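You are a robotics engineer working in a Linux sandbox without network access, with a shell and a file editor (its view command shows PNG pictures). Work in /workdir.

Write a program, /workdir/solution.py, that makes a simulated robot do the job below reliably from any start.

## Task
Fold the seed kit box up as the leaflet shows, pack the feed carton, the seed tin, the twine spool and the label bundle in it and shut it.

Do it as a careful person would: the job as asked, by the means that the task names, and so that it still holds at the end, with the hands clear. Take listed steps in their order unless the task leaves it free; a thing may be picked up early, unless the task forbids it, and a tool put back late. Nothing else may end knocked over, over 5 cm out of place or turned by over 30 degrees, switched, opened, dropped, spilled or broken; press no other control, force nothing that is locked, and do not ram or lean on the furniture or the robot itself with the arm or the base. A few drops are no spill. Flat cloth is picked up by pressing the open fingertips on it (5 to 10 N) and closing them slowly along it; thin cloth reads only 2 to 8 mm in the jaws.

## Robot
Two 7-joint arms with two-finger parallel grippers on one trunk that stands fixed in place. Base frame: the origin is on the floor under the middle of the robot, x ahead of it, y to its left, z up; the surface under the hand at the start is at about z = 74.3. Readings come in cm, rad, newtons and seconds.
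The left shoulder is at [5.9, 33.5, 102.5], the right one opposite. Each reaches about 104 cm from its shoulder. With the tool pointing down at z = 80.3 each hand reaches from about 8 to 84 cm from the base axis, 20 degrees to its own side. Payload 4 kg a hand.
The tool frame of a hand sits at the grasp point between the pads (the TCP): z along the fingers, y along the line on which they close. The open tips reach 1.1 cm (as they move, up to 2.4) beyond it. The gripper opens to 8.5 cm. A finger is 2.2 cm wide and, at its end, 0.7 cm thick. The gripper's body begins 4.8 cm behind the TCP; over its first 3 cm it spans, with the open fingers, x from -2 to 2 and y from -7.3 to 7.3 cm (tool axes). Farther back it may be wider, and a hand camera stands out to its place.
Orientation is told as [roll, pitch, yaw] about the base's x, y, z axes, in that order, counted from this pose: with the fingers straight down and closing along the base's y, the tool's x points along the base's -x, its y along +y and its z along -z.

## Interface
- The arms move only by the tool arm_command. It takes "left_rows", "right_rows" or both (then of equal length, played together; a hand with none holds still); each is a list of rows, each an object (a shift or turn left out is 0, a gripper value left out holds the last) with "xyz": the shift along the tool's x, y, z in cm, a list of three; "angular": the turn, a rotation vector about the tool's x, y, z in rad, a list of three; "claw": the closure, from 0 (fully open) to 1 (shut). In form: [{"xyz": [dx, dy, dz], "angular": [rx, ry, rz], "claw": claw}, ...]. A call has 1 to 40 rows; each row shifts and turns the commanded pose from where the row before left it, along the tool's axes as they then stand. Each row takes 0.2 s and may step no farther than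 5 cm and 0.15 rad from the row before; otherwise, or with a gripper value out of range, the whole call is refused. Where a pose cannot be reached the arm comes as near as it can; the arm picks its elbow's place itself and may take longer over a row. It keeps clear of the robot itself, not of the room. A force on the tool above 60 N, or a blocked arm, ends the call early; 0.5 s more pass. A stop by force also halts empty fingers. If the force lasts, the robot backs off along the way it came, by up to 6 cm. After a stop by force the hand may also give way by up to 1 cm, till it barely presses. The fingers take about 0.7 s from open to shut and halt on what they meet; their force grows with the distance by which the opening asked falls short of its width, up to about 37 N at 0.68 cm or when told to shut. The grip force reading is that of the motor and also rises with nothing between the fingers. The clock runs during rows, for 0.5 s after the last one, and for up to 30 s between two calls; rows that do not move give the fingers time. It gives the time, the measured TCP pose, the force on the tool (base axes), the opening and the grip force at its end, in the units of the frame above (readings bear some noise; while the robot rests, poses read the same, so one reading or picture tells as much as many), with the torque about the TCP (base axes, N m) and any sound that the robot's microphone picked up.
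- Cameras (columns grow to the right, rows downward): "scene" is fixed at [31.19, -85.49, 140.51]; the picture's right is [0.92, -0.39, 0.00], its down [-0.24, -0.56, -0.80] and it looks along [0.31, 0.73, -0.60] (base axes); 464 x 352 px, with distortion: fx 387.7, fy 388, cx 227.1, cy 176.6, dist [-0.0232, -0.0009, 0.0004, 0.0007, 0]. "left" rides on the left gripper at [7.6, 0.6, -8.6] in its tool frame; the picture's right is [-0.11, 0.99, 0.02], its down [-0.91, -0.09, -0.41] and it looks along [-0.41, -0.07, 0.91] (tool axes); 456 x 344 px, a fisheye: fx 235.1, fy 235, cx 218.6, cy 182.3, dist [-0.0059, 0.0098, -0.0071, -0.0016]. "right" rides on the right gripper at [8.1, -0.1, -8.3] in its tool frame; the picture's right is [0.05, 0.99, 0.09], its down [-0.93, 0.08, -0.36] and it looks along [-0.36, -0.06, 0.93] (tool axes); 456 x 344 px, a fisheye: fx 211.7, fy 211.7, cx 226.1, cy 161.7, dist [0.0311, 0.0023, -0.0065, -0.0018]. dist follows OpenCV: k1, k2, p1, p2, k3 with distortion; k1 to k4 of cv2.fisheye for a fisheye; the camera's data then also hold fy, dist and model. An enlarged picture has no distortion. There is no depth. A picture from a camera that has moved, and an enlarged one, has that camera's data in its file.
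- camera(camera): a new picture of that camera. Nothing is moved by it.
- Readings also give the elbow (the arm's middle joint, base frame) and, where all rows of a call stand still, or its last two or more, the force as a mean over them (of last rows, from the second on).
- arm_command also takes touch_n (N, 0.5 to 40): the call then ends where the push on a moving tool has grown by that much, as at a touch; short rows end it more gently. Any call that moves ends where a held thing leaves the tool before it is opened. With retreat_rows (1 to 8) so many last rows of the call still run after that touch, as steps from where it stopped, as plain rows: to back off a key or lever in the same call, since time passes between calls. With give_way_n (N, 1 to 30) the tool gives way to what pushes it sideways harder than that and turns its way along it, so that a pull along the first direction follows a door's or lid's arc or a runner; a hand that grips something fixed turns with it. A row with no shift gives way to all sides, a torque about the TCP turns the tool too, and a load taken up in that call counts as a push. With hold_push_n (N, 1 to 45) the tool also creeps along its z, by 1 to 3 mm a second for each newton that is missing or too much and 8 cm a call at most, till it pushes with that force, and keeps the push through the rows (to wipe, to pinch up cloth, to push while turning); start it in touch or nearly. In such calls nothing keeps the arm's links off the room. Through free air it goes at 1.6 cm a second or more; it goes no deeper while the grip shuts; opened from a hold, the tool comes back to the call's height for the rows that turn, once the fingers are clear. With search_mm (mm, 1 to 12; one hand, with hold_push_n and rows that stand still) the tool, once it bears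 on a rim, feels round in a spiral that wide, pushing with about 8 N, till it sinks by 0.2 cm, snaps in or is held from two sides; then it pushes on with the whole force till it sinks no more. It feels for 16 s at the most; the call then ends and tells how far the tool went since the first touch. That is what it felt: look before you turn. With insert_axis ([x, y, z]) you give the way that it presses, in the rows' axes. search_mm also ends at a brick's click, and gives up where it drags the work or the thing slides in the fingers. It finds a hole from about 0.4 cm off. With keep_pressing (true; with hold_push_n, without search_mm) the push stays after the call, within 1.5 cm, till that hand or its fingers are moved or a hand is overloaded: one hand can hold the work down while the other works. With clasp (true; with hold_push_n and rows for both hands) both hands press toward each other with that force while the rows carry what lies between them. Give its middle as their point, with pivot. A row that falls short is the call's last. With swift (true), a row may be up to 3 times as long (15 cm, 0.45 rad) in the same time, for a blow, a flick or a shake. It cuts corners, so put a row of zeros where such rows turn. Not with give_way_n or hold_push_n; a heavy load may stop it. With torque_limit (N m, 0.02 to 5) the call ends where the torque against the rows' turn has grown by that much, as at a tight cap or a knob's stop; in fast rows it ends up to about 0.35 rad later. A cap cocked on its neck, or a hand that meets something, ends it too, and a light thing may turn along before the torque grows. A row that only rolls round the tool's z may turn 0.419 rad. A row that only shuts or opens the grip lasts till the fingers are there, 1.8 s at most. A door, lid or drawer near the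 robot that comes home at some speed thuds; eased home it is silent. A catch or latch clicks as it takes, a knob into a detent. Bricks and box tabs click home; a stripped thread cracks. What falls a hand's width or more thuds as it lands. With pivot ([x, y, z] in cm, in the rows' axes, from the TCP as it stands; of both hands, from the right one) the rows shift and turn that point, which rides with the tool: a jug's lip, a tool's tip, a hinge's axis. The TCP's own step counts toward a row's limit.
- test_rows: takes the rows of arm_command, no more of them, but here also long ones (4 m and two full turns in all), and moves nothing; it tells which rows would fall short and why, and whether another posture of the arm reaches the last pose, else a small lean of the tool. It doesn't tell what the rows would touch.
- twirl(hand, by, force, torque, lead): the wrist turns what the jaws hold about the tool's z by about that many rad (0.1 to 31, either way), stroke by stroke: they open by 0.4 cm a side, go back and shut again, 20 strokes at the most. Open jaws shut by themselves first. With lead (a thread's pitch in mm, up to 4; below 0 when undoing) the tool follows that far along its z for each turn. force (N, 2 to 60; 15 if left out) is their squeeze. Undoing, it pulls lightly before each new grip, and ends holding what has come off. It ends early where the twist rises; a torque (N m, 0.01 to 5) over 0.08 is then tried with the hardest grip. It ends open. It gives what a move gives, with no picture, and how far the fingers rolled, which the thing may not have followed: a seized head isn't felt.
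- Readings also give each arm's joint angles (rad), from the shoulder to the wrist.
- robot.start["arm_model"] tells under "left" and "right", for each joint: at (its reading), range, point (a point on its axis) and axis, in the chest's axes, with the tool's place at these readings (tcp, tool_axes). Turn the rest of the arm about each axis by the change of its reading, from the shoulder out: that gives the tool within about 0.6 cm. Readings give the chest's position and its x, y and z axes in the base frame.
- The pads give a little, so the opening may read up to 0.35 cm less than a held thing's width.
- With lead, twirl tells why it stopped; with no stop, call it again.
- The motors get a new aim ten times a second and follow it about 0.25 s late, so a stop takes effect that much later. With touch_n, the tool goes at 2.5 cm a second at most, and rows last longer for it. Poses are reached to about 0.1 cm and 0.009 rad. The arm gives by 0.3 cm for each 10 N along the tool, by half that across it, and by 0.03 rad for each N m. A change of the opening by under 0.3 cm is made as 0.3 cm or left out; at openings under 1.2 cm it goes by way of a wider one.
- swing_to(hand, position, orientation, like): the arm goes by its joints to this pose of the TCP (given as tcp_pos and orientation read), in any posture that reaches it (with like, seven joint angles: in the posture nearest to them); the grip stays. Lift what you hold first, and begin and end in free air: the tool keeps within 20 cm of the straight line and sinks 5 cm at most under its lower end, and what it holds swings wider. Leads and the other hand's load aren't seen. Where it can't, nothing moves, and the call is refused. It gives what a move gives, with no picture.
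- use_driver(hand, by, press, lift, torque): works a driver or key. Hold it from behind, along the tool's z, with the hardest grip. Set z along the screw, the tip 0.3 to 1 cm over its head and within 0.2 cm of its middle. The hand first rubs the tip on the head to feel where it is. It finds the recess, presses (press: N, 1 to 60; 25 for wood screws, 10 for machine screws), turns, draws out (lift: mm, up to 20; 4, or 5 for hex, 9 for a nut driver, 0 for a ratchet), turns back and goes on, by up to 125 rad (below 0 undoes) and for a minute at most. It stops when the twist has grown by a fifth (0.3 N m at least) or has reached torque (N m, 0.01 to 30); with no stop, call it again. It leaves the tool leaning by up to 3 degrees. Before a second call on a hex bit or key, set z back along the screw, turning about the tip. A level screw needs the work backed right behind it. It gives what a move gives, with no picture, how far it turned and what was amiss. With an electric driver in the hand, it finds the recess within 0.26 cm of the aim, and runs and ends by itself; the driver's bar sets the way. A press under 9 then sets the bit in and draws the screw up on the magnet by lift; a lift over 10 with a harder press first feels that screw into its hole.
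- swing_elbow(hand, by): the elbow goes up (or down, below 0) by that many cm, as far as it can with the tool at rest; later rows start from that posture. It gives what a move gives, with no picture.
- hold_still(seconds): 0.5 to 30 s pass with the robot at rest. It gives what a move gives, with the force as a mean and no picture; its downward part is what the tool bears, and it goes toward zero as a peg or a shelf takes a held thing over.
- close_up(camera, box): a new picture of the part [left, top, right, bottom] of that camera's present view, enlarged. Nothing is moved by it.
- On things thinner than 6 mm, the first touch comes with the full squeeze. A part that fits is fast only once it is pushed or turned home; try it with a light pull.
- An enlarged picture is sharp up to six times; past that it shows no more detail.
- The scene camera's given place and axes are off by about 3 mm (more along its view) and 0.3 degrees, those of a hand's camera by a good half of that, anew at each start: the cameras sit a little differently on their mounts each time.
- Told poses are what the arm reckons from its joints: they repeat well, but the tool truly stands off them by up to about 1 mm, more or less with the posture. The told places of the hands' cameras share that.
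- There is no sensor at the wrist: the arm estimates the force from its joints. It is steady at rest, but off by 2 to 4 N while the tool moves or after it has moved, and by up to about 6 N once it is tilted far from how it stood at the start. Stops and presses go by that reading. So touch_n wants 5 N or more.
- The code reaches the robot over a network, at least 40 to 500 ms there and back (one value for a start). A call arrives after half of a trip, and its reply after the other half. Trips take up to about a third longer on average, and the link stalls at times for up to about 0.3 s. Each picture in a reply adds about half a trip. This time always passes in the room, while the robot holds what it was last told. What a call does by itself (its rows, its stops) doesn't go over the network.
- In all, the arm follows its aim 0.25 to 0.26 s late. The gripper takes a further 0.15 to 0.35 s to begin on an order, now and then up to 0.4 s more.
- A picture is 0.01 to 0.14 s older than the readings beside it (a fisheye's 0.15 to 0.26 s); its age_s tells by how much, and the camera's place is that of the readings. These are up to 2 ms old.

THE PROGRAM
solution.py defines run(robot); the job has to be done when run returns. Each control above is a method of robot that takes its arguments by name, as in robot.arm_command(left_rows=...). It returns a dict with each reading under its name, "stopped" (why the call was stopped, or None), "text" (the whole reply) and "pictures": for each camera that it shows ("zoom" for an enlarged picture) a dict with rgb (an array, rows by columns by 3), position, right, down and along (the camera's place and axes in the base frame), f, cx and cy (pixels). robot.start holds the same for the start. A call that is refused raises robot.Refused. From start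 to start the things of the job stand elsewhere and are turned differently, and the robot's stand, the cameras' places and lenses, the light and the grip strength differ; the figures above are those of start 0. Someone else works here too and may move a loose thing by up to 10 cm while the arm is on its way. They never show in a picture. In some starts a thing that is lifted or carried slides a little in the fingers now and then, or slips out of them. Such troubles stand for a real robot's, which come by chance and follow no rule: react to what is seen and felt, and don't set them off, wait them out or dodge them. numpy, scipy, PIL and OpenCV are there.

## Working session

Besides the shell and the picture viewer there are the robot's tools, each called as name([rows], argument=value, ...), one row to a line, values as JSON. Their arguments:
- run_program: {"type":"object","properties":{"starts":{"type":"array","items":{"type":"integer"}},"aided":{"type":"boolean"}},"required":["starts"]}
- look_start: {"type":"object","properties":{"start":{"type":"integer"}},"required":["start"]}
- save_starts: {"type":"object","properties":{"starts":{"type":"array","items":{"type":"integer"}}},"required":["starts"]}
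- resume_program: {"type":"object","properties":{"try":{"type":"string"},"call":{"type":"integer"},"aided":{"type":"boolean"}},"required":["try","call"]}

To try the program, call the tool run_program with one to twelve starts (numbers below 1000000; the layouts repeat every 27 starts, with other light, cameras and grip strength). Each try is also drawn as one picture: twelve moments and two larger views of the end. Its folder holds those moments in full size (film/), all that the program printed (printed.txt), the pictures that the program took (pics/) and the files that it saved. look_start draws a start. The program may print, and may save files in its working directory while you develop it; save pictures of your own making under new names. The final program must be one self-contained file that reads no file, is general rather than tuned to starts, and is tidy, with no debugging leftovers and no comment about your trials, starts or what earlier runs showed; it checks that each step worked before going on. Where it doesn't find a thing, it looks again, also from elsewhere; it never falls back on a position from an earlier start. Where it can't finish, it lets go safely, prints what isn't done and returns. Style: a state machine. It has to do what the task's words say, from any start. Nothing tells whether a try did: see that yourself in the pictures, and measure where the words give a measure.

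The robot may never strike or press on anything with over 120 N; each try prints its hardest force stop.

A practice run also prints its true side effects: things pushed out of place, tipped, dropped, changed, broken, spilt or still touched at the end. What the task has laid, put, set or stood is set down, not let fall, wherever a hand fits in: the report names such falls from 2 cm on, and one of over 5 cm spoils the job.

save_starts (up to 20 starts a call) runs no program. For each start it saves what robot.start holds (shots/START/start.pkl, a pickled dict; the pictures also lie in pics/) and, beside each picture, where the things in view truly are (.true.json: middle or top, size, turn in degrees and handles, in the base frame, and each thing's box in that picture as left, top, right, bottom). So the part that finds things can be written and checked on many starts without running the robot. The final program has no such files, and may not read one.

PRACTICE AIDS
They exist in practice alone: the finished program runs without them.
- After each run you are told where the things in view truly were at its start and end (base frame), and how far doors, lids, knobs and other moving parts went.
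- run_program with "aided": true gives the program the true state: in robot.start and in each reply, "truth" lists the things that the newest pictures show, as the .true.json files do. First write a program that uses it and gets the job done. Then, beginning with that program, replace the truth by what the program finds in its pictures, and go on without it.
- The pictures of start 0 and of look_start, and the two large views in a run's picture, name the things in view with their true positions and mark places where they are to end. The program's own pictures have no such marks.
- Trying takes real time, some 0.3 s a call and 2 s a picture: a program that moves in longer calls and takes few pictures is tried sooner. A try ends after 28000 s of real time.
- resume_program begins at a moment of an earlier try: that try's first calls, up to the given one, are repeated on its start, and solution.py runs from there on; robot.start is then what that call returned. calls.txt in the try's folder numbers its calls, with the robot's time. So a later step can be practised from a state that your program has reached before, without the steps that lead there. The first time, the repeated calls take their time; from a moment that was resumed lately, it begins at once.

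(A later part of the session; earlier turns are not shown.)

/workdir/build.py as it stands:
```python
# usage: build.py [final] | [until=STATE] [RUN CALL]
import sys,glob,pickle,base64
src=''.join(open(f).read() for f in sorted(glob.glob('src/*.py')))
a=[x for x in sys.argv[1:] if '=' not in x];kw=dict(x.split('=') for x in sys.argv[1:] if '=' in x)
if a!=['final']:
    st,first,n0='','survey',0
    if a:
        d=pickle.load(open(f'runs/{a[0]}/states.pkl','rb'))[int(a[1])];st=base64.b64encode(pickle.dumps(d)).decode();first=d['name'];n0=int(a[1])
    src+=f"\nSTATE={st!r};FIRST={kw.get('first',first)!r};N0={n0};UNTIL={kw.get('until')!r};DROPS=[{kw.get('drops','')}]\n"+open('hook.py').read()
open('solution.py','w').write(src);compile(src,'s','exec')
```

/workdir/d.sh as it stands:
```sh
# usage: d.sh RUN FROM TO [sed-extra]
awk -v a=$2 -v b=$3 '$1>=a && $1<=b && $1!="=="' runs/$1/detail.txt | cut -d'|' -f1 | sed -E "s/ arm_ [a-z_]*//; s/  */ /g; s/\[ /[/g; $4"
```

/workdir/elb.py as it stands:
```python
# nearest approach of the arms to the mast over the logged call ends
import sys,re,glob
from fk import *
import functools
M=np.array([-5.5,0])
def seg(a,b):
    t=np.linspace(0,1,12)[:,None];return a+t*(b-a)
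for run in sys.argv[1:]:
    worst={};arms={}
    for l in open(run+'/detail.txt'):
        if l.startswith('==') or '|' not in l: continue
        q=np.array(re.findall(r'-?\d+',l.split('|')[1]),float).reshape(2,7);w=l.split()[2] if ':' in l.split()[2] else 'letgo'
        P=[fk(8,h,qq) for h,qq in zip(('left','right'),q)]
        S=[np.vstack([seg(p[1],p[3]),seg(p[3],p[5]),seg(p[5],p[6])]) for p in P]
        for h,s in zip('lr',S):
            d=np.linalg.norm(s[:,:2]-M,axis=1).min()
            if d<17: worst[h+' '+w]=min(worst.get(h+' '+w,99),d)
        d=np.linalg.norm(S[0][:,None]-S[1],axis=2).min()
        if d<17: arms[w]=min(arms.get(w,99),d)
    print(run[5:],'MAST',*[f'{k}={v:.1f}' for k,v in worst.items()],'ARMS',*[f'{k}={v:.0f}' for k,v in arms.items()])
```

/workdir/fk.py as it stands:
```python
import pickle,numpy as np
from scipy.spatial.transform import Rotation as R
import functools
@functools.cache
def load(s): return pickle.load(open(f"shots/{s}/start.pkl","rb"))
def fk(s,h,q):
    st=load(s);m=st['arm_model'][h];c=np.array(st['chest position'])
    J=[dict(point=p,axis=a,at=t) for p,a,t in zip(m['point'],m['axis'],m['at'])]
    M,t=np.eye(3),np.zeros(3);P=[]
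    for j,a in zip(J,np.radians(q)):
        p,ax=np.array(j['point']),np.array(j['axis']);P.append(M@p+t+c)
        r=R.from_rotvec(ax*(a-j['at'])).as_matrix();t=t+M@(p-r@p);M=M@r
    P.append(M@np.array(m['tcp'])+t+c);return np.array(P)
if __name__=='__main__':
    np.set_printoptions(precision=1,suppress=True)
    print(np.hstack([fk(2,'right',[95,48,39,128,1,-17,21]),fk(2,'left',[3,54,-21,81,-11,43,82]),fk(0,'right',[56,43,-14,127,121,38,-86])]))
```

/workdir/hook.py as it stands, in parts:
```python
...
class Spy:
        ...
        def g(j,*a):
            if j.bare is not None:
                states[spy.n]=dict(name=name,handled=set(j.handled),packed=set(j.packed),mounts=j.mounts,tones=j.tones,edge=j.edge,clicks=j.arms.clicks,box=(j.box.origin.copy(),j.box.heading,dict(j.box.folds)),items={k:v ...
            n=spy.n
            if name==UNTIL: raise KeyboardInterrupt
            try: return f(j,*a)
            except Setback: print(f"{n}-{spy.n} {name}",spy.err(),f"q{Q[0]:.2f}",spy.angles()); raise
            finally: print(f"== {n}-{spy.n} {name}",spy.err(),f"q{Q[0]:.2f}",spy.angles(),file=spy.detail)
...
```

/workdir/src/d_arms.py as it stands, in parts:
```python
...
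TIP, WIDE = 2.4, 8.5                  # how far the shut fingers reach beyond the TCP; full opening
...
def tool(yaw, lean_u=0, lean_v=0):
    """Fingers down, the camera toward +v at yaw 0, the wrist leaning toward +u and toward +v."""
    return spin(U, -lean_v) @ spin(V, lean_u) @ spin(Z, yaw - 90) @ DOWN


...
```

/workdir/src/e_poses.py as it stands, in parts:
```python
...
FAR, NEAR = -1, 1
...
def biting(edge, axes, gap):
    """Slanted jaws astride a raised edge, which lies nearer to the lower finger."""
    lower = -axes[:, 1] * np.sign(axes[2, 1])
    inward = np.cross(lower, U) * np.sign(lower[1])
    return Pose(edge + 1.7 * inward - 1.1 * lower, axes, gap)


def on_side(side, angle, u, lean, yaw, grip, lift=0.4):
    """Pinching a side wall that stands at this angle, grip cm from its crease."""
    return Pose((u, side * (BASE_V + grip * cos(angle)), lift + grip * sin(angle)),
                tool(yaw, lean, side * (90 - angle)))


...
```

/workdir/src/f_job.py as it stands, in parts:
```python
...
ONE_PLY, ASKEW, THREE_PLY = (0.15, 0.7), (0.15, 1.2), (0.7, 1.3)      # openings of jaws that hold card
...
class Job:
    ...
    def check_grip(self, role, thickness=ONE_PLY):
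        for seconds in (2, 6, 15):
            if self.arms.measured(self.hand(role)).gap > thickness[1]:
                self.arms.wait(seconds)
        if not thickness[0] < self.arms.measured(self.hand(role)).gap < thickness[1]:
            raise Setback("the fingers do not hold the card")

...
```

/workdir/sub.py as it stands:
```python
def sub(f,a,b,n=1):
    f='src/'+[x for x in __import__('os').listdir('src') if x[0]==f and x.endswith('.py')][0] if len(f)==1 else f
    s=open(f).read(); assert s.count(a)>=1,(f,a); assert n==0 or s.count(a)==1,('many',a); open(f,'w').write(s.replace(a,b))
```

run_program(starts=[46,8,34,15,32,28], aided=true)

```text
start 46: the program ran to its end; ended at 991 s after 332 calls; force stops 0; side effects: none; picture: runs/059_start46/film.png
truly, at the start (base frame, cm): seed kit box middle [44.9, 9.8, 74.3], turned -158.0 degrees; feed carton middle [71.5, -19.7, 75.2], turned -141.0 degrees; seed kit box inside top [44.9, 9.6, 74.4], turned -158.0 degrees; seed tin middle [50.9, 39.5, 75.1], turned 141.0 degrees; twine spool middle [68.6, 36.3, 75.1], turned -26.0 degrees; label bundle middle [48.1, -35.1, 75.0], turned -97.0 degrees; seed kit box left front ear middle [52.3, 24.4, 74.3], turned to -0.0 degrees (shut 90.0, open 0.0); seed kit box lid flap middle [56.4, -18.9, 74.3], turned to 0.0 degrees (shut 90.0, open 0.0); seed kit box lid middle [52.8, -9.8, 74.3], turned to 0.0 degrees (shut 90.0, open 0.0); seed kit box right lid wing middle [42.5, -14.3, 74.3], turned to 0.0 degrees (shut 90.0, open 0.0); seed kit box inner wall middle [38.6, 25.3, 74.3], turned to -0.0 degrees (shut 90.0, open 0.0); seed kit box wall top middle [39.7, 22.6, 74.3], turned to -0.0 degrees (shut 90.0, open 0.0); red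 coleus nursery pot middle [58.5, 58.0, 80.2], turned 102.0 degrees; seed kit box front wall middle [40.8, 19.8, 74.3], turned to -0.0 degrees (shut 90.0, open 0.0); seed kit box left lid wing middle [63.3, -5.9, 74.3], turned to 0.0 degrees (shut 90.0, open 0.0); seed kit box back wall middle [48.9, -0.3, 74.3], turned to -0.0 degrees (shut 90.0, open 0.0)
truly, at the end (base frame, cm): seed kit box inside top [43.1, 3.2, 74.4], turned -180.0 degrees; seed kit box wall top middle [43.0, 11.3, 79.6], turned to 86.6 degrees (shut 90.0, open 0.0); seed kit box lid middle [43.1, 2.7, 79.6], turned to 92.3 degrees (shut 90.0, open 0.0); seed kit box lid flap middle [43.0, 10.4, 77.4], turned to 87.4 degrees (shut 90.0, open 0.0); seed kit box inner wall middle [43.0, 10.9, 77.0], turned to 92.6 degrees (shut 90.0, open 0.0); seed kit box front wall middle [43.0, 11.6, 76.9], turned to 89.5 degrees (shut 90.0, open 0.0); seed kit box right lid wing middle [33.8, 3.0, 77.5], turned to 89.3 degrees (shut 90.0, open 0.0); seed kit box left lid wing middle [52.3, 3.1, 77.5], turned to 89.2 degrees (shut 90.0, open 0.0); seed kit box right side middle [33.4, 3.3, 76.9], turned to 89.3 degrees (shut 90.0, open 0.0); seed kit box left side middle [52.8, 3.5, 76.9], turned to 89.3 degrees (shut 90.0, open 0.0); seed kit box back wall middle [43.1, -4.9, 76.9], turned to 87.6 degrees (shut 90.0, open 0.0)
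truly, parts that move: seed kit box left front ear turns from 90 (shut) to 0 (open) degrees: -0 at the start, -13.3 to 139.8 on the way, 89.6 at the end; seed kit box lid flap turns from 90 (shut) to 0 (open) degrees: 0 at the start, -25 to 102.5 on the way, 87.4 at the end; seed kit box lid turns from 90 (shut) to 0 (open) degrees: 0 at the start, -1.1 to 92.3 on the way, 92.3 at the end; seed kit box right lid wing turns from 90 (shut) to 0 (open) degrees: 0 at the start, 0 to 150 on the way, 89.3 at the end; seed kit box inner wall turns from 90 (shut) to 0 (open) degrees: -0 at the start, -0 to 108.2 on the way, 92.6 at the end; seed kit box wall top turns from 90 (shut) to 0 (open) degrees: -0 at the start, -0 to 98.3 on the way, 86.6 at the end; seed kit box front wall turns from 90 (shut) to 0 (open) degrees: -0 at the start, -0 to 90.6 on the way, 89.5 at the end; seed kit box left lid wing turns from 90 (shut) to 0 (open) degrees: 0 at the start, -0.1 to 149.9 on the way, 89.2 at the end
The box is folded, packed and shut.
box [42.88  3.43 74.14] 90.37584159011696 edge [-0.02 31.2 ] feed c [ 1.8 -0.3  1.4] seed t [0.1 5.5 1.3] twine  [-0.1 -5.9  1.3] label  [-5.4 -0.1  1.2]

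start 8: the program ran to its end; ended at 911 s after 355 calls; force stops 0; side effects: none; picture: runs/059_start8/film.png
truly, at the start (base frame, cm): seed kit box middle [47.1, -4.7, 73.9], turned 161.0 degrees; feed carton middle [65.8, -20.2, 74.8], turned -101.0 degrees; seed kit box inside top [47.1, -4.9, 74.1], turned 161.0 degrees; seed tin middle [39.6, 27.4, 74.7], turned 150.0 degrees; twine spool middle [57.0, 16.6, 74.8], turned -100.0 degrees; label bundle middle [42.3, -47.8, 74.6], turned -116.0 degrees; seed kit box inner wall middle [52.7, 11.1, 73.9], turned to -0.0 degrees (shut 90.0, open 0.0); seed kit box wall top middle [51.7, 8.4, 73.9], turned to -0.0 degrees (shut 90.0, open 0.0); seed kit box front wall middle [50.7, 5.5, 73.9], turned to -0.0 degrees (shut 90.0, open 0.0); seed kit box right front ear middle [39.1, 9.5, 73.9], turned to -0.0 degrees (shut 90.0, open 0.0); seed kit box left lid wing middle [50.7, -28.7, 73.9], turned to 0.0 degrees (shut 90.0, open 0.0); seed kit box lid middle [40.2, -24.6, 73.9], turned to 0.0 degrees (shut 90.0, open 0.0); seed kit box left front ear middle [62.3, 1.4, 73.9], turned to -0.0 degrees (shut 90.0, open 0.0); seed kit box left back ear middle [55.2, -18.9, 73.9], turned to 0.0 degrees (shut 90.0, open 0.0); seed kit box back wall middle [43.6, -14.9, 73.9], turned to -0.0 degrees (shut 90.0, open 0.0); seed kit box lid flap middle [36.9, -33.9, 73.9], turned to 0.0 degrees (shut 90.0, open 0.0)
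truly, at the end (base frame, cm): seed kit box inside top [41.7, 3.2, 74.1], turned 180.0 degrees; seed kit box wall top middle [41.8, 11.2, 79.3], turned to 86.0 degrees (shut 90.0, open 0.0); seed kit box lid middle [41.7, 2.8, 79.2], turned to 91.3 degrees (shut 90.0, open 0.0); seed kit box lid flap middle [41.8, 10.4, 77.0], turned to 88.6 degrees (shut 90.0, open 0.0); seed kit box inner wall middle [41.8, 10.8, 76.7], turned to 93.2 degrees (shut 90.0, open 0.0); seed kit box front wall middle [41.8, 11.5, 76.6], turned to 89.5 degrees (shut 90.0, open 0.0); seed kit box left lid wing middle [50.9, 3.0, 77.2], turned to 89.5 degrees (shut 90.0, open 0.0); seed kit box right lid wing middle [32.5, 3.2, 77.2], turned to 89.6 degrees (shut 90.0, open 0.0); seed kit box left side middle [51.4, 3.3, 76.6], turned to 89.3 degrees (shut 90.0, open 0.0); seed kit box right side middle [32.0, 3.4, 76.6], turned to 89.3 degrees (shut 90.0, open 0.0); seed kit box back wall middle [41.7, -4.9, 76.6], turned to 88.8 degrees (shut 90.0, open 0.0); leaflet middle [82.3, -10.1, 87.1], turned -90.0 degrees
truly, parts that move: seed kit box inner wall turns from 90 (shut) to 0 (open) degrees: -0 at the start, -0 to 108.5 on the way, 93.2 at the end; seed kit box wall top turns from 90 (shut) to 0 (open) degrees: -0 at the start, -0 to 98 on the way, 86 at the end; seed kit box front wall turns from 90 (shut) to 0 (open) degrees: -0 at the start, -0 to 90.6 on the way, 89.5 at the end; seed kit box right front ear turns from 90 (shut) to 0 (open) degrees: -0 at the start, -1 to 140.2 on the way, 89.6 at the end; seed kit box left lid wing turns from 90 (shut) to 0 (open) degrees: 0 at the start, -0.1 to 150.6 on the way, 89.5 at the end; seed kit box lid turns from 90 (shut) to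 0 (open) degrees: 0 at the start, -1.2 to 91.3 on the way, 91.3 at the end; seed kit box left front ear turns from 90 (shut) to 0 (open) degrees: -0 at the start, -14.2 to 139.7 on the way, 89.6 at the end; seed kit box left back ear turns from 90 (shut) to 0 (open) degrees: 0 at the start, -14.4 to 152 on the way, 89.5 at the end
  TEXT 95 fold_near_side:1162 stopped in row 4 (right hand): the held thing left the tool; the commanded pose is now the measured one
The box is folded, packed and shut.
box [41.54  3.56 73.85] 89.41627570330286 edge [ 0.03 29.8 ] feed c [ 1.7 -0.3  1.2] seed t [-0.   5.5  1.1] twine  [ 0.1 -5.9  1.2] label  [-5.6 -0.   1. ]

start 34: the program ran to its end; ended at 857 s after 343 calls; force stops 0; side effects: none; picture: runs/059_start34/film.png
truly, at the start (base frame, cm): seed kit box middle [51.8, -6.9, 73.6], turned 20.0 degrees; feed carton middle [70.8, -41.9, 74.5], turned -141.0 degrees; seed kit box inside top [51.7, -6.7, 73.8], turned 20.0 degrees; seed tin middle [41.6, -32.0, 74.5], turned 163.0 degrees; twine spool middle [49.4, 34.9, 74.5], turned 5.0 degrees; label bundle middle [66.7, 26.6, 74.3], turned -37.0 degrees; seed kit box lid middle [44.6, 12.9, 73.6], turned to -0.0 degrees (shut 90.0, open 0.0); seed kit box back wall middle [48.1, 3.3, 73.6], turned to -0.0 degrees (shut 90.0, open 0.0); seed kit box left lid wing middle [33.9, 9.4, 73.6], turned to 0.0 degrees (shut 90.0, open 0.0); seed kit box lid flap middle [41.2, 22.2, 73.6], turned to 0.0 degrees (shut 90.0, open 0.0); seed kit box right lid wing middle [55.0, 17.1, 73.6], turned to 0.0 degrees (shut 90.0, open 0.0); seed kit box left front ear middle [43.9, -21.2, 73.6], turned to -0.0 degrees (shut 90.0, open 0.0); seed kit box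 left back ear middle [36.6, -1.0, 73.6], turned to 0.0 degrees (shut 90.0, open 0.0); seed kit box right back ear middle [59.7, 7.4, 73.6], turned to 0.0 degrees (shut 90.0, open 0.0); seed kit box inner wall middle [57.5, -22.6, 73.6], turned to -0.0 degrees (shut 90.0, open 0.0); seed kit box wall top middle [56.5, -19.9, 73.6], turned to -0.0 degrees (shut 90.0, open 0.0)
truly, at the end (base frame, cm): seed kit box inside top [48.6, -3.3, 73.8], turned 0.0 degrees; seed kit box wall top middle [48.5, -11.3, 78.9], turned to 85.9 degrees (shut 90.0, open 0.0); seed kit box lid middle [48.6, -2.9, 78.9], turned to 91.3 degrees (shut 90.0, open 0.0); seed kit box lid flap middle [48.5, -10.5, 76.6], turned to 88.7 degrees (shut 90.0, open 0.0); seed kit box inner wall middle [48.5, -10.9, 76.4], turned to 93.3 degrees (shut 90.0, open 0.0); seed kit box front wall middle [48.5, -11.6, 76.3], turned to 89.5 degrees (shut 90.0, open 0.0); seed kit box left lid wing middle [39.3, -3.2, 76.8], turned to 89.6 degrees (shut 90.0, open 0.0); seed kit box right lid wing middle [57.8, -3.2, 76.8], turned to 89.5 degrees (shut 90.0, open 0.0); seed kit box left side middle [38.9, -3.4, 76.3], turned to 89.3 degrees (shut 90.0, open 0.0); seed kit box right side middle [58.2, -3.5, 76.3], turned to 89.3 degrees (shut 90.0, open 0.0); seed kit box back wall middle [48.6, 4.7, 76.3], turned to 88.9 degrees (shut 90.0, open 0.0); lobelia nursery pot middle [84.7, 34.4, 79.6], turned 23.0 degrees
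truly, parts that move: seed kit box lid turns from 90 (shut) to 0 (open) degrees: -0 at the start, -3 to 91.3 on the way, 91.3 at the end; seed kit box back wall turns from 90 (shut) to 0 (open) degrees: -0 at the start, -2.4 to 90.5 on the way, 88.9 at the end; seed kit box left lid wing turns from 90 (shut) to 0 (open) degrees: 0 at the start, -0.1 to 150.8 on the way, 89.6 at the end; seed kit box lid flap turns from 90 (shut) to 0 (open) degrees: 0 at the start, -31.6 to 104.5 on the way, 88.7 at the end; seed kit box right lid wing turns from 90 (shut) to 0 (open) degrees: 0 at the start, 0 to 150.6 on the way, 89.5 at the end; seed kit box left front ear turns from 90 (shut) to 0 (open) degrees: -0 at the start, -0.9 to 140.9 on the way, 89.6 at the end; seed kit box left back ear turns from 90 (shut) to 0 (open) degrees: 0 at the start, -0.1 to 152.7 on the way, 89.5 at the end; seed kit box right back ear turns from 90 (shut) to 0 (open) degrees: 0 at the start, -20.3 to 151.4 on the way, 89.5 at the end
The box is folded, packed and shut.
box [48.27 -3.65 73.48] -90.25369010195539 edge [ 0.  36.8] feed c [ 1.5 -0.5  1.3] seed t [-0.   5.3  1.3] twine  [ 0.  -5.8  1.3] label  [-5.4 -0.1  1.1]

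start 15: the program ran to its end; ended at 822 s after 322 calls; force stops 0; side effects: none; picture: runs/059_start15/film.png
truly, at the start (base frame, cm): seed kit box middle [61.4, 1.1, 73.5], turned -173.0 degrees; feed carton middle [51.7, 41.1, 74.4], turned 5.0 degrees; seed kit box inside top [61.4, 0.9, 73.7], turned -173.0 degrees; seed tin middle [72.9, -38.9, 74.3], turned 15.0 degrees; twine spool middle [53.7, 48.1, 74.4], turned -175.0 degrees; label bundle middle [49.6, -43.0, 74.2], turned 38.0 degrees; seed kit box inner wall middle [59.5, 17.8, 73.5], turned to -0.0 degrees (shut 90.0, open 0.0); seed kit box right front ear middle [48.0, 10.4, 73.5], turned to -0.0 degrees (shut 90.0, open 0.0); seed kit box wall top middle [59.8, 14.8, 73.5], turned to -0.0 degrees (shut 90.0, open 0.0); seed kit box front wall middle [60.2, 11.9, 73.5], turned to -0.0 degrees (shut 90.0, open 0.0); seed kit box right lid wing middle [52.7, -21.5, 73.5], turned to 0.0 degrees (shut 90.0, open 0.0); seed kit box right back ear middle [50.4, -11.0, 73.5], turned to 0.0 degrees (shut 90.0, open 0.0); seed kit box lid middle [63.8, -19.9, 73.5], turned to 0.0 degrees (shut 90.0, open 0.0); seed kit box back wall middle [62.6, -9.6, 73.5], turned to -0.0 degrees (shut 90.0, open 0.0); seed kit box right side middle [49.2, -0.3, 73.5], turned to 0.0 degrees (shut 90.0, open 0.0); seed kit box lid flap middle [64.9, -29.7, 73.5], turned to 0.0 degrees (shut 90.0, open 0.0)
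truly, at the end (base frame, cm): seed kit box inside top [52.2, 3.1, 73.7], turned 180.0 degrees; seed kit box wall top middle [52.3, 11.2, 78.9], turned to 85.7 degrees (shut 90.0, open 0.0); seed kit box lid middle [52.2, 2.8, 78.9], turned to 90.1 degrees (shut 90.0, open 0.0); seed kit box inner wall middle [52.3, 10.8, 76.3], turned to 93.5 degrees (shut 90.0, open 0.0); seed kit box front wall middle [52.3, 11.5, 76.2], turned to 89.5 degrees (shut 90.0, open 0.0); seed kit box right lid wing middle [43.0, 3.2, 76.9], turned to 89.6 degrees (shut 90.0, open 0.0); seed kit box left lid wing middle [61.5, 3.1, 76.9], turned to 89.1 degrees (shut 90.0, open 0.0); seed kit box right side middle [42.5, 3.4, 76.2], turned to 89.2 degrees (shut 90.0, open 0.0); seed kit box left side middle [61.9, 3.3, 76.2], turned to 89.2 degrees (shut 90.0, open 0.0); seed kit box back wall middle [52.2, -4.9, 76.2], turned to 89.5 degrees (shut 90.0, open 0.0); leaflet middle [92.3, 11.1, 86.7], turned -87.0 degrees
truly, parts that move: seed kit box inner wall turns from 90 (shut) to 0 (open) degrees: -0 at the start, -0 to 108.1 on the way, 93.5 at the end; seed kit box right front ear turns from 90 (shut) to 0 (open) degrees: -0 at the start, -0.3 to 140.4 on the way, 89.6 at the end; seed kit box wall top turns from 90 (shut) to 0 (open) degrees: -0 at the start, -0 to 97.8 on the way, 85.7 at the end; seed kit box front wall turns from 90 (shut) to 0 (open) degrees: -0 at the start, -0 to 90.5 on the way, 89.5 at the end; seed kit box right lid wing turns from 90 (shut) to 0 (open) degrees: 0 at the start, 0 to 150.7 on the way, 89.6 at the end; seed kit box right back ear turns from 90 (shut) to 0 (open) degrees: 0 at the start, -1.4 to 152.5 on the way, 89.6 at the end; seed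 kit box lid turns from 90 (shut) to 0 (open) degrees: 0 at the start, -3.2 to 90.1 on the way, 90.1 at the end; seed kit box back wall turns from 90 (shut) to 0 (open) degrees: -0 at the start, -2.4 to 90.5 on the way, 89.5 at the end
The box is folded, packed and shut.
box [52.06  3.35 73.44] 89.5528106920462 edge [-0.03 40.3 ] feed c [ 1.7 -0.4  1.3] seed t [-0.1  5.5  1.2] twine  [-0.2 -5.7  1.3] label  [-5.4 -0.2  1.1]

start 32: the program ran to its end; ended at 938 s after 358 calls; force stops 0; side effects: none; picture: runs/059_start32/film.png
truly, at the start (base frame, cm): seed kit box middle [41.1, 0.3, 74.9], turned 166.0 degrees; feed carton middle [62.7, -40.6, 75.9], turned 142.0 degrees; seed kit box inside top [41.0, 0.2, 75.1], turned 166.0 degrees; seed tin middle [67.9, 22.8, 75.8], turned 131.0 degrees; twine spool middle [44.6, 38.9, 75.8], turned 125.0 degrees; label bundle middle [44.1, -34.9, 75.6], turned 47.0 degrees; seed kit box inner wall middle [45.1, 16.6, 74.9], turned to -0.0 degrees (shut 90.0, open 0.0); seed kit box wall top middle [44.4, 13.7, 74.9], turned to -0.0 degrees (shut 90.0, open 0.0); seed kit box front wall middle [43.7, 10.8, 74.9], turned to -0.0 degrees (shut 90.0, open 0.0); seed kit box left front ear middle [55.6, 7.8, 74.9], turned to -0.0 degrees (shut 90.0, open 0.0); seed kit box lid middle [36.0, -20.2, 74.9], turned to 0.0 degrees (shut 90.0, open 0.0); seed kit box left lid wing middle [46.9, -23.2, 74.9], turned to 0.0 degrees (shut 90.0, open 0.0); seed kit box back wall middle [38.5, -10.2, 74.9], turned to -0.0 degrees (shut 90.0, open 0.0); seed kit box left back ear middle [50.5, -13.1, 74.9], turned to 0.0 degrees (shut 90.0, open 0.0); seed kit box right front ear middle [31.7, 13.7,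 74.9], turned to -0.0 degrees (shut 90.0, open 0.0); seed kit box lid flap middle [33.7, -29.7, 74.9], turned to 0.0 degrees (shut 90.0, open 0.0)
truly, at the end (base frame, cm): seed kit box inside top [41.2, 3.0, 75.1], turned -180.0 degrees; seed kit box wall top middle [41.1, 11.0, 80.3], turned to 85.9 degrees (shut 90.0, open 0.0); seed kit box lid middle [41.2, 2.6, 80.3], turned to 90.4 degrees (shut 90.0, open 0.0); seed kit box lid flap middle [41.1, 10.3, 78.1], turned to 89.6 degrees (shut 90.0, open 0.0); seed kit box inner wall middle [41.1, 10.6, 77.7], turned to 93.3 degrees (shut 90.0, open 0.0); seed kit box front wall middle [41.1, 11.3, 77.6], turned to 89.5 degrees (shut 90.0, open 0.0); seed kit box left front ear middle [47.9, 11.0, 77.6], turned to 89.6 degrees (shut 90.0, open 0.0); seed kit box right lid wing middle [32.0, 2.9, 78.2], turned to 89.6 degrees (shut 90.0, open 0.0); seed kit box left lid wing middle [50.4, 3.0, 78.2], turned to 89.1 degrees (shut 90.0, open 0.0); seed kit box right side middle [31.5, 3.1, 77.6], turned to 89.2 degrees (shut 90.0, open 0.0); seed kit box left side middle [50.9, 3.2, 77.6], turned to 89.2 degrees (shut 90.0, open 0.0); seed kit box back wall middle [41.2, -5.0, 77.6], turned to 89.4 degrees (shut 90.0, open 0.0)
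truly, parts that move: seed kit box inner wall turns from 90 (shut) to 0 (open) degrees: -0 at the start, -0 to 109.5 on the way, 93.3 at the end; seed kit box wall top turns from 90 (shut) to 0 (open) degrees: -0 at the start, -0 to 97.9 on the way, 85.9 at the end; seed kit box front wall turns from 90 (shut) to 0 (open) degrees: -0 at the start, -0 to 90.6 on the way, 89.5 at the end; seed kit box left front ear turns from 90 (shut) to 0 (open) degrees: -0 at the start, -18.2 to 139.2 on the way, 89.6 at the end; seed kit box lid turns from 90 (shut) to 0 (open) degrees: 0 at the start, -1.4 to 90.4 on the way, 90.4 at the end; seed kit box left lid wing turns from 90 (shut) to 0 (open) degrees: 0 at the start, -0.2 to 149.9 on the way, 89.1 at the end; seed kit box back wall turns from 90 (shut) to 0 (open) degrees: -0 at the start, -2.3 to 90.5 on the way, 89.4 at the end; seed kit box left back ear turns from 90 (shut) to 0 (open) degrees: 0 at the start, -18.5 to 152.3 on the way, 89.6 at the end
46-58 fold_far_side err [-0.3  1.5] 0.0 t0 q0.88 Ls99
Trying to fold the far side up: the fingers do not hold the card.
  TEXT 63  left hand out of reach, approached as far as the arm can: row 5 (row 5: joint 4 at its end (1 is at the shoulder); short by 0.5 cm and 0.0 rad)
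  TEXT 64  left hand out of reach, approached as far as the arm can: row 2 (row 2: joint 4 at its end (1 is at the shoulder); short by 0.8 cm and 0.0 rad)
  TEXT 65  left hand out of reach, approached as far as the arm can: row 1 (row 1: joint 4 at its end (1 is at the shoulder); short by 1.9 cm and 0.0 rad)
The box is folded, packed and shut.
box [41.02  3.28 74.82] 90.32226128103473 edge [-0.08 25.3 ] feed c [ 1.9 -0.1  1.4] seed t [0.  5.5 1.3] twine  [-0.1 -5.9  1.3] label  [-5.5 -0.1  1.1]

start 28: the program ran to its end; ended at 907 s after 335 calls; force stops 0; side effects: none; picture: runs/059_start28/film.png
truly, at the start (base frame, cm): seed kit box middle [56.3, 8.7, 74.5], turned -173.0 degrees; feed carton middle [58.1, 37.9, 75.3], turned 33.0 degrees; seed kit box inside top [56.4, 8.5, 74.6], turned -173.0 degrees; seed tin middle [61.1, -38.5, 75.3], turned -33.0 degrees; twine spool middle [45.7, 38.2, 75.4], turned -115.0 degrees; label bundle middle [44.4, -30.8, 75.2], turned -94.0 degrees; seed kit box right lid wing middle [47.6, -13.9, 74.5], turned to 0.0 degrees (shut 90.0, open 0.0); seed kit box lid middle [58.8, -12.3, 74.5], turned to 0.0 degrees (shut 90.0, open 0.0); seed kit box lid flap middle [59.9, -22.1, 74.5], turned to 0.0 degrees (shut 90.0, open 0.0); seed kit box inner wall middle [54.4, 25.3, 74.5], turned to -0.0 degrees (shut 90.0, open 0.0); seed kit box wall top middle [54.8, 22.4, 74.5], turned to -0.0 degrees (shut 90.0, open 0.0); seed kit box front wall middle [55.1, 19.5, 74.5], turned to -0.0 degrees (shut 90.0, open 0.0); seed kit box right front ear middle [42.9, 18.0, 74.5], turned to -0.0 degrees (shut 90.0, open 0.0); seed kit box right back ear middle [45.3, -3.4, 74.5], turned to 0.0 degrees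 (shut 90.0, open 0.0); seed kit box back wall middle [57.6, -2.1, 74.5], turned to -0.0 degrees (shut 90.0, open 0.0); seed kit box left lid wing middle [70.0, -11.3, 74.5], turned to 0.0 degrees (shut 90.0, open 0.0)
truly, at the end (base frame, cm): seed kit box inside top [45.5, 3.4, 74.6], turned -180.0 degrees; seed kit box wall top middle [45.4, 11.4, 79.8], turned to 86.1 degrees (shut 90.0, open 0.0); seed kit box lid middle [45.5, 2.9, 79.8], turned to 92.3 degrees (shut 90.0, open 0.0); seed kit box inner wall middle [45.4, 11.1, 77.2], turned to 93.1 degrees (shut 90.0, open 0.0); seed kit box front wall middle [45.4, 11.8, 77.2], turned to 89.5 degrees (shut 90.0, open 0.0); seed kit box right lid wing middle [36.2, 3.1, 77.8], turned to 89.3 degrees (shut 90.0, open 0.0); seed kit box left lid wing middle [54.7, 3.3, 77.8], turned to 89.2 degrees (shut 90.0, open 0.0); seed kit box right side middle [35.8, 3.5, 77.2], turned to 89.3 degrees (shut 90.0, open 0.0); seed kit box left side middle [55.1, 3.7, 77.2], turned to 89.3 degrees (shut 90.0, open 0.0); seed kit box back wall middle [45.5, -4.7, 77.2], turned to 87.6 degrees (shut 90.0, open 0.0); gold coleus nursery pot middle [39.1, -52.1, 80.5], turned -166.0 degrees
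truly, parts that move: seed kit box right lid wing turns from 90 (shut) to 0 (open) degrees: 0 at the start, -3.6 to 150.4 on the way, 89.3 at the end; seed kit box lid turns from 90 (shut) to 0 (open) degrees: 0 at the start, -2.1 to 92.3 on the way, 92.3 at the end; seed kit box lid flap turns from 90 (shut) to 0 (open) degrees: 0 at the start, -26 to 105.5 on the way, 87.5 at the end; seed kit box inner wall turns from 90 (shut) to 0 (open) degrees: -0 at the start, -0 to 108.4 on the way, 93.1 at the end; seed kit box wall top turns from 90 (shut) to 0 (open) degrees: -0 at the start, -0 to 97.8 on the way, 86.1 at the end; seed kit box front wall turns from 90 (shut) to 0 (open) degrees: -0 at the start, -0 to 90.6 on the way, 89.5 at the end; seed kit box right front ear turns from 90 (shut) to 0 (open) degrees: -0 at the start, -1 to 140.3 on the way, 89.6 at the end; seed kit box right back ear turns from 90 (shut) to 0 (open) degrees: 0 at the start, 0 to 152.2 on the way, 89.5 at the end
  TEXT 73 fold_near_side:1162 stopped in row 6 (right hand): the held thing left the tool; the commanded pose is now the measured one
The box is folded, packed and shut.
box [45.47  3.61 74.37] 90.6206348770606 edge [ 0.06 33.  ] feed c [ 1.8 -0.2  1.2] seed t [-0.   5.7  1.2] twine  [-0.2 -5.6  1.3] label  [-5.4  0.1  1.1]
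```

```bash
cd /workdir && mkdir -p bak/059 && cp src/*.py bak/059/; python3 elb.py runs/059_*; ./d.sh 059_start32 51 68 's/ r \[[^]]*\] F\[[^]]*\] w[.0-9]* g[0-9]*//'; for r in runs/059*; do grep "hold fold_far" $r/detail.txt | tail -1 | cut -c25-75; done
```

```text
059_start15 MAST ARMS slide:1098=16 slide:1099=15
059_start28 MAST ARMS
059_start32 MAST ARMS
059_start34 MAST ARMS
059_start46 MAST ARMS
059_start8 MAST ARMS
51:1131 l [-0. -12.2 4.7] F[1 1 0] w0.96 g16 err [-0.09 0.81] 0.3 t8 Ls27 Rs-2 
52:1133 l [-0.1 -9.8 3.9] F[3 -1 3] w0.96 g16 err [-0.01 1.71] -0.7 t0 Ls66 Rs-2 
53:1135 l [0.1 -9.8 3.8] F[1 2 2] w1.02 g17 err [0.2 2.2] -1.0 t0 Ls59 Rs-2 
54:1136 l [-0.1 -7.2 4.6] F[12 13 40] w1.34 g23 err [-0.1 1.8] -1.0 t0 Ls98 Rs-2 
55 hold fold_far_side:1136 l [-0.1 -7.3 4.7] F[10 12 39] w1.34 g23 err [-0.2 1.7] -1.0 t0 Ls98 
56 hold fold_far_side:1136 l [-0.2 -7.3 4.7] F[10 12 39] w1.34 g23 err [-0.2 1.7] -1.0 t0 Ls98 
57 hold fold_far_side:1136 l [-0.2 -7.3 4.6] F[10 11 38] w1.34 g23 err [-0.2 1.6] 0.0 t0 Ls99 
58 hold fold_far_side:1136 l [-0.2 -7.4 4.6] F[9 10 37] w1.34 g23 err [-0.3 1.5] 0.0 t0 Ls99 
59 l [-0.2 -7.4 4.6] F[9 10 37] w1.34 g22 err [-0.3 1.5] 0.0 t0 Ls99 
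60 l [-0.2 -7.4 4.6] F[9 10 37] w1.34 g23 err [-0.3 1.5] 0.0 t0 Ls99 
61 l [-0.2 -7.4 4.6] F[9 10 37] w1.34 g23 err [-0.3 1.5] 0.0 t0 Ls99 
62 l [-0.1 -7.1 2.6] F[4 3 8] w3.9 g1 err [-0.3 1.5] 0.0 t0 Ls108 
63 l [3.1 -2.7 6.7] F[5 3 -1] w3.84 g0 err [-0.3 4.5] 4.0 t0 Ls60 
64 l [3. -2.7 8.8] F[6 2 0] w3.84 g0 err [-0.3 4.5] 4.0 t0 Ls60 
65 l [3. -2.8 9.7] F[6 3 0] w3.84 g0 err [-0.3 4.5] 4.0 t0 Ls60 
66 swin l [2.9 -2.8 9.7] F[6 3 -1] w3.84 g0 err [-0.3 4.5] 4.0 t0 Ls60 
67 l [2.9 -2.8 23.2] F[6 2 2] w3.84 g0 err [-0.3 4.5] 4.0 t0 Ls60 
68 swin l [23. 9. 26.8] F[0 1 1] w3.84 g0 err [-0.3 4.5] 4.0 t0 Ls60 
36 l [ 0.  -6.8  2.2] F[ 2 -3  5] w0.35 g16 r [-19.
36 l [-0.  -6.8  2.5] F[-1  2  6] w0.6 g7 r [-19.5 
36 l [-0.  -6.7  2.2] F[5 3 4] w0.35 g18 r [-22.  -
36 l [-19.7   4.6  13.9] F[1 0 0] w0.0 g35 r [-0.1 
36 l [ 0.1 -6.9  2.7] F[0 5 4] w0.39 g13 r [-18.6  
36 l [ 0.1 -6.9  2.9] F[1 2 6] w0.36 g16 r [-19.8  
```

```bash
cd /workdir && python3 - <<'E'
from sub import sub
sub('e','''def biting(edge, axes, gap):''','''def biting(edge, axes, gap, depth):''')
sub('e','edge + 1.7 * inward','edge + depth * inward')
sub('g','biting(raised, tool(90, 30, -31), WIDE)','biting(raised, tool(90, 30, -31), WIDE, 2.4)')
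sub('g','tool(270, -15, 35), 6)','tool(270, -15, 35), 6, 1.7)')
sub('g','on_side(FAR, angle, 0, 30, 90, 3.3)','on_side(FAR, angle, 0, 30, 90, 3.1)')
sub('g','job.check_grip("front", ASKEW)','job.check_grip("front")')
E
cat > fs.sh <<'E'
# far side summary: gap/grip/err/tilt/angle at each arm call
for r in "$@"; do echo -n "${r:5} "; grep "fold_far_side" $r/detail.txt | grep -v '^==\|came\|swin' | cut -d'|' -f1 | sed -E 's/.* l \[[^]]*\] F(\[[^]]*\]) (w[.0-9]*) (g[0-9]*) r .* err \[ *[-.0-9]+ +([-.0-9]+) *\] [-.0-9]+ (t[0-9]+) *(Ls[0-9]+)?.*/\2 v\4 \5 \6;/' | sed -n "${N:-2p;4p;5p;6p;9p;12p}" | tr '\n' ' '; echo; done
E
chmod +x fs.sh; ./fs.sh runs/05[89]_start{8,10,15,16,18,28,32,46,54} 2>/dev/null | grep w; python3 build.py until=fold_near_side
```

```text
058_start8 w8.53 v0.24 t14 ; w1.77 v0.54 t12 Ls11; w0.83 v0.14 t8 Ls36; w0.83 v0.14 t8 Ls36; w8.53 v0.25 t0 Ls18; w1.51 v0.46 t10 Ls18; 
059_start8 w8.53 v0.24 t13 ; w1.64 v1.04 t13 Ls4; w0.81 v0.74 t7 Ls31; w0.73 v1.35 t0 Ls72; w0.36 v-0.8 t0 Ls143; w2.99 v-0.5 t0 Ls85; 
058_start10 w8.51 v0.49 t15 ; w1.84 v0.6 t12 Ls12; w0.36 v-0.39 t6 Ls51; w0.32 v0.31 t1 Ls88; w0.43 v0.3 t0 Ls142; w3.01 v0.3 t0 Ls84; 
058_start15 w8.53 v0.22 t15 ; w1.8 v0.42 t12 Ls15; w0.35 v-0.58 t6 Ls51; w0.32 v0.22 t1 Ls87; w0.49 v0.39 t0 Ls141; w2.99 v0.19 t0 Ls84; 
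059_start15 w8.53 v0.23 t14 ; w1.77 v0.53 t12 Ls14; w0.32 v-0.57 t5 Ls52; w0.32 v0.23 t0 Ls88; w0.35 v0.19 t0 Ls144; w2.99 v0.19 t0 Ls86; 
058_start16 w8.48 v0.29 t15 ; w1.72 v0.39 t12 Ls15; w0.48 v-0.52 t6 Ls48; w0.36 v-0.01 t1 Ls87; w0.52 v0. t0 Ls141; w3.0 v-0.1 t0 Ls84; 
058_start18 w8.5 v0.31 t14 ; w1.65 v0.51 t11 Ls15; w0.32 v-0.59 t5 Ls53; w0.32 v0.11 t0 Ls89; w0.35 v-0.15 t0 Ls145; w3.01 v0.05 t0 Ls86; 
059_start28 w8.47 v0.31 t15 ; w1.73 v0.41 t12 Ls15; w0.72 v-0.17 t7 Ls40; w0.67 v0.82 t1 Ls78; w0.6 v0.3 t0 Ls139; w3.0 v0.1 t0 Ls82; 
059_start32 w8.51 v0.01 t12 ; w1.73 v0.91 t12 Ls5; w0.96 v0.81 t8 Ls27; w0.96 v1.71 t0 Ls66; w1.34 v1.7 t0 Ls98; w1.34 v1.5 t0 Ls99; 
058_start46 w8.53 v0.15 t14 ; w1.87 v0.35 t12 Ls12; w0.81 v-0.15 t8 Ls38; w0.81 v-0.15 t8 Ls38; w8.53 v-0.22 t0 Ls21; w1.43 v-0.02 t10 Ls25; 
059_start46 w8.53 v0.02 t11 ; w1.69 v1.03 t12 Ls6; w0.81 v0.62 t7 Ls33; w0.75 v1.23 t0 Ls72; w0.39 v-0.5 t0 Ls142; w2.99 v-0.3 t0 Ls85; 
058_start54 w8.51 v0.37 t14 ; w1.79 v0.57 t12 Ls13; w0.31 v-0.53 t6 Ls52; w0.31 v0.18 t1 Ls88; w0.31 v-0.02 t0 Ls145; w3.0 v0.08 t0 Ls86; 
```

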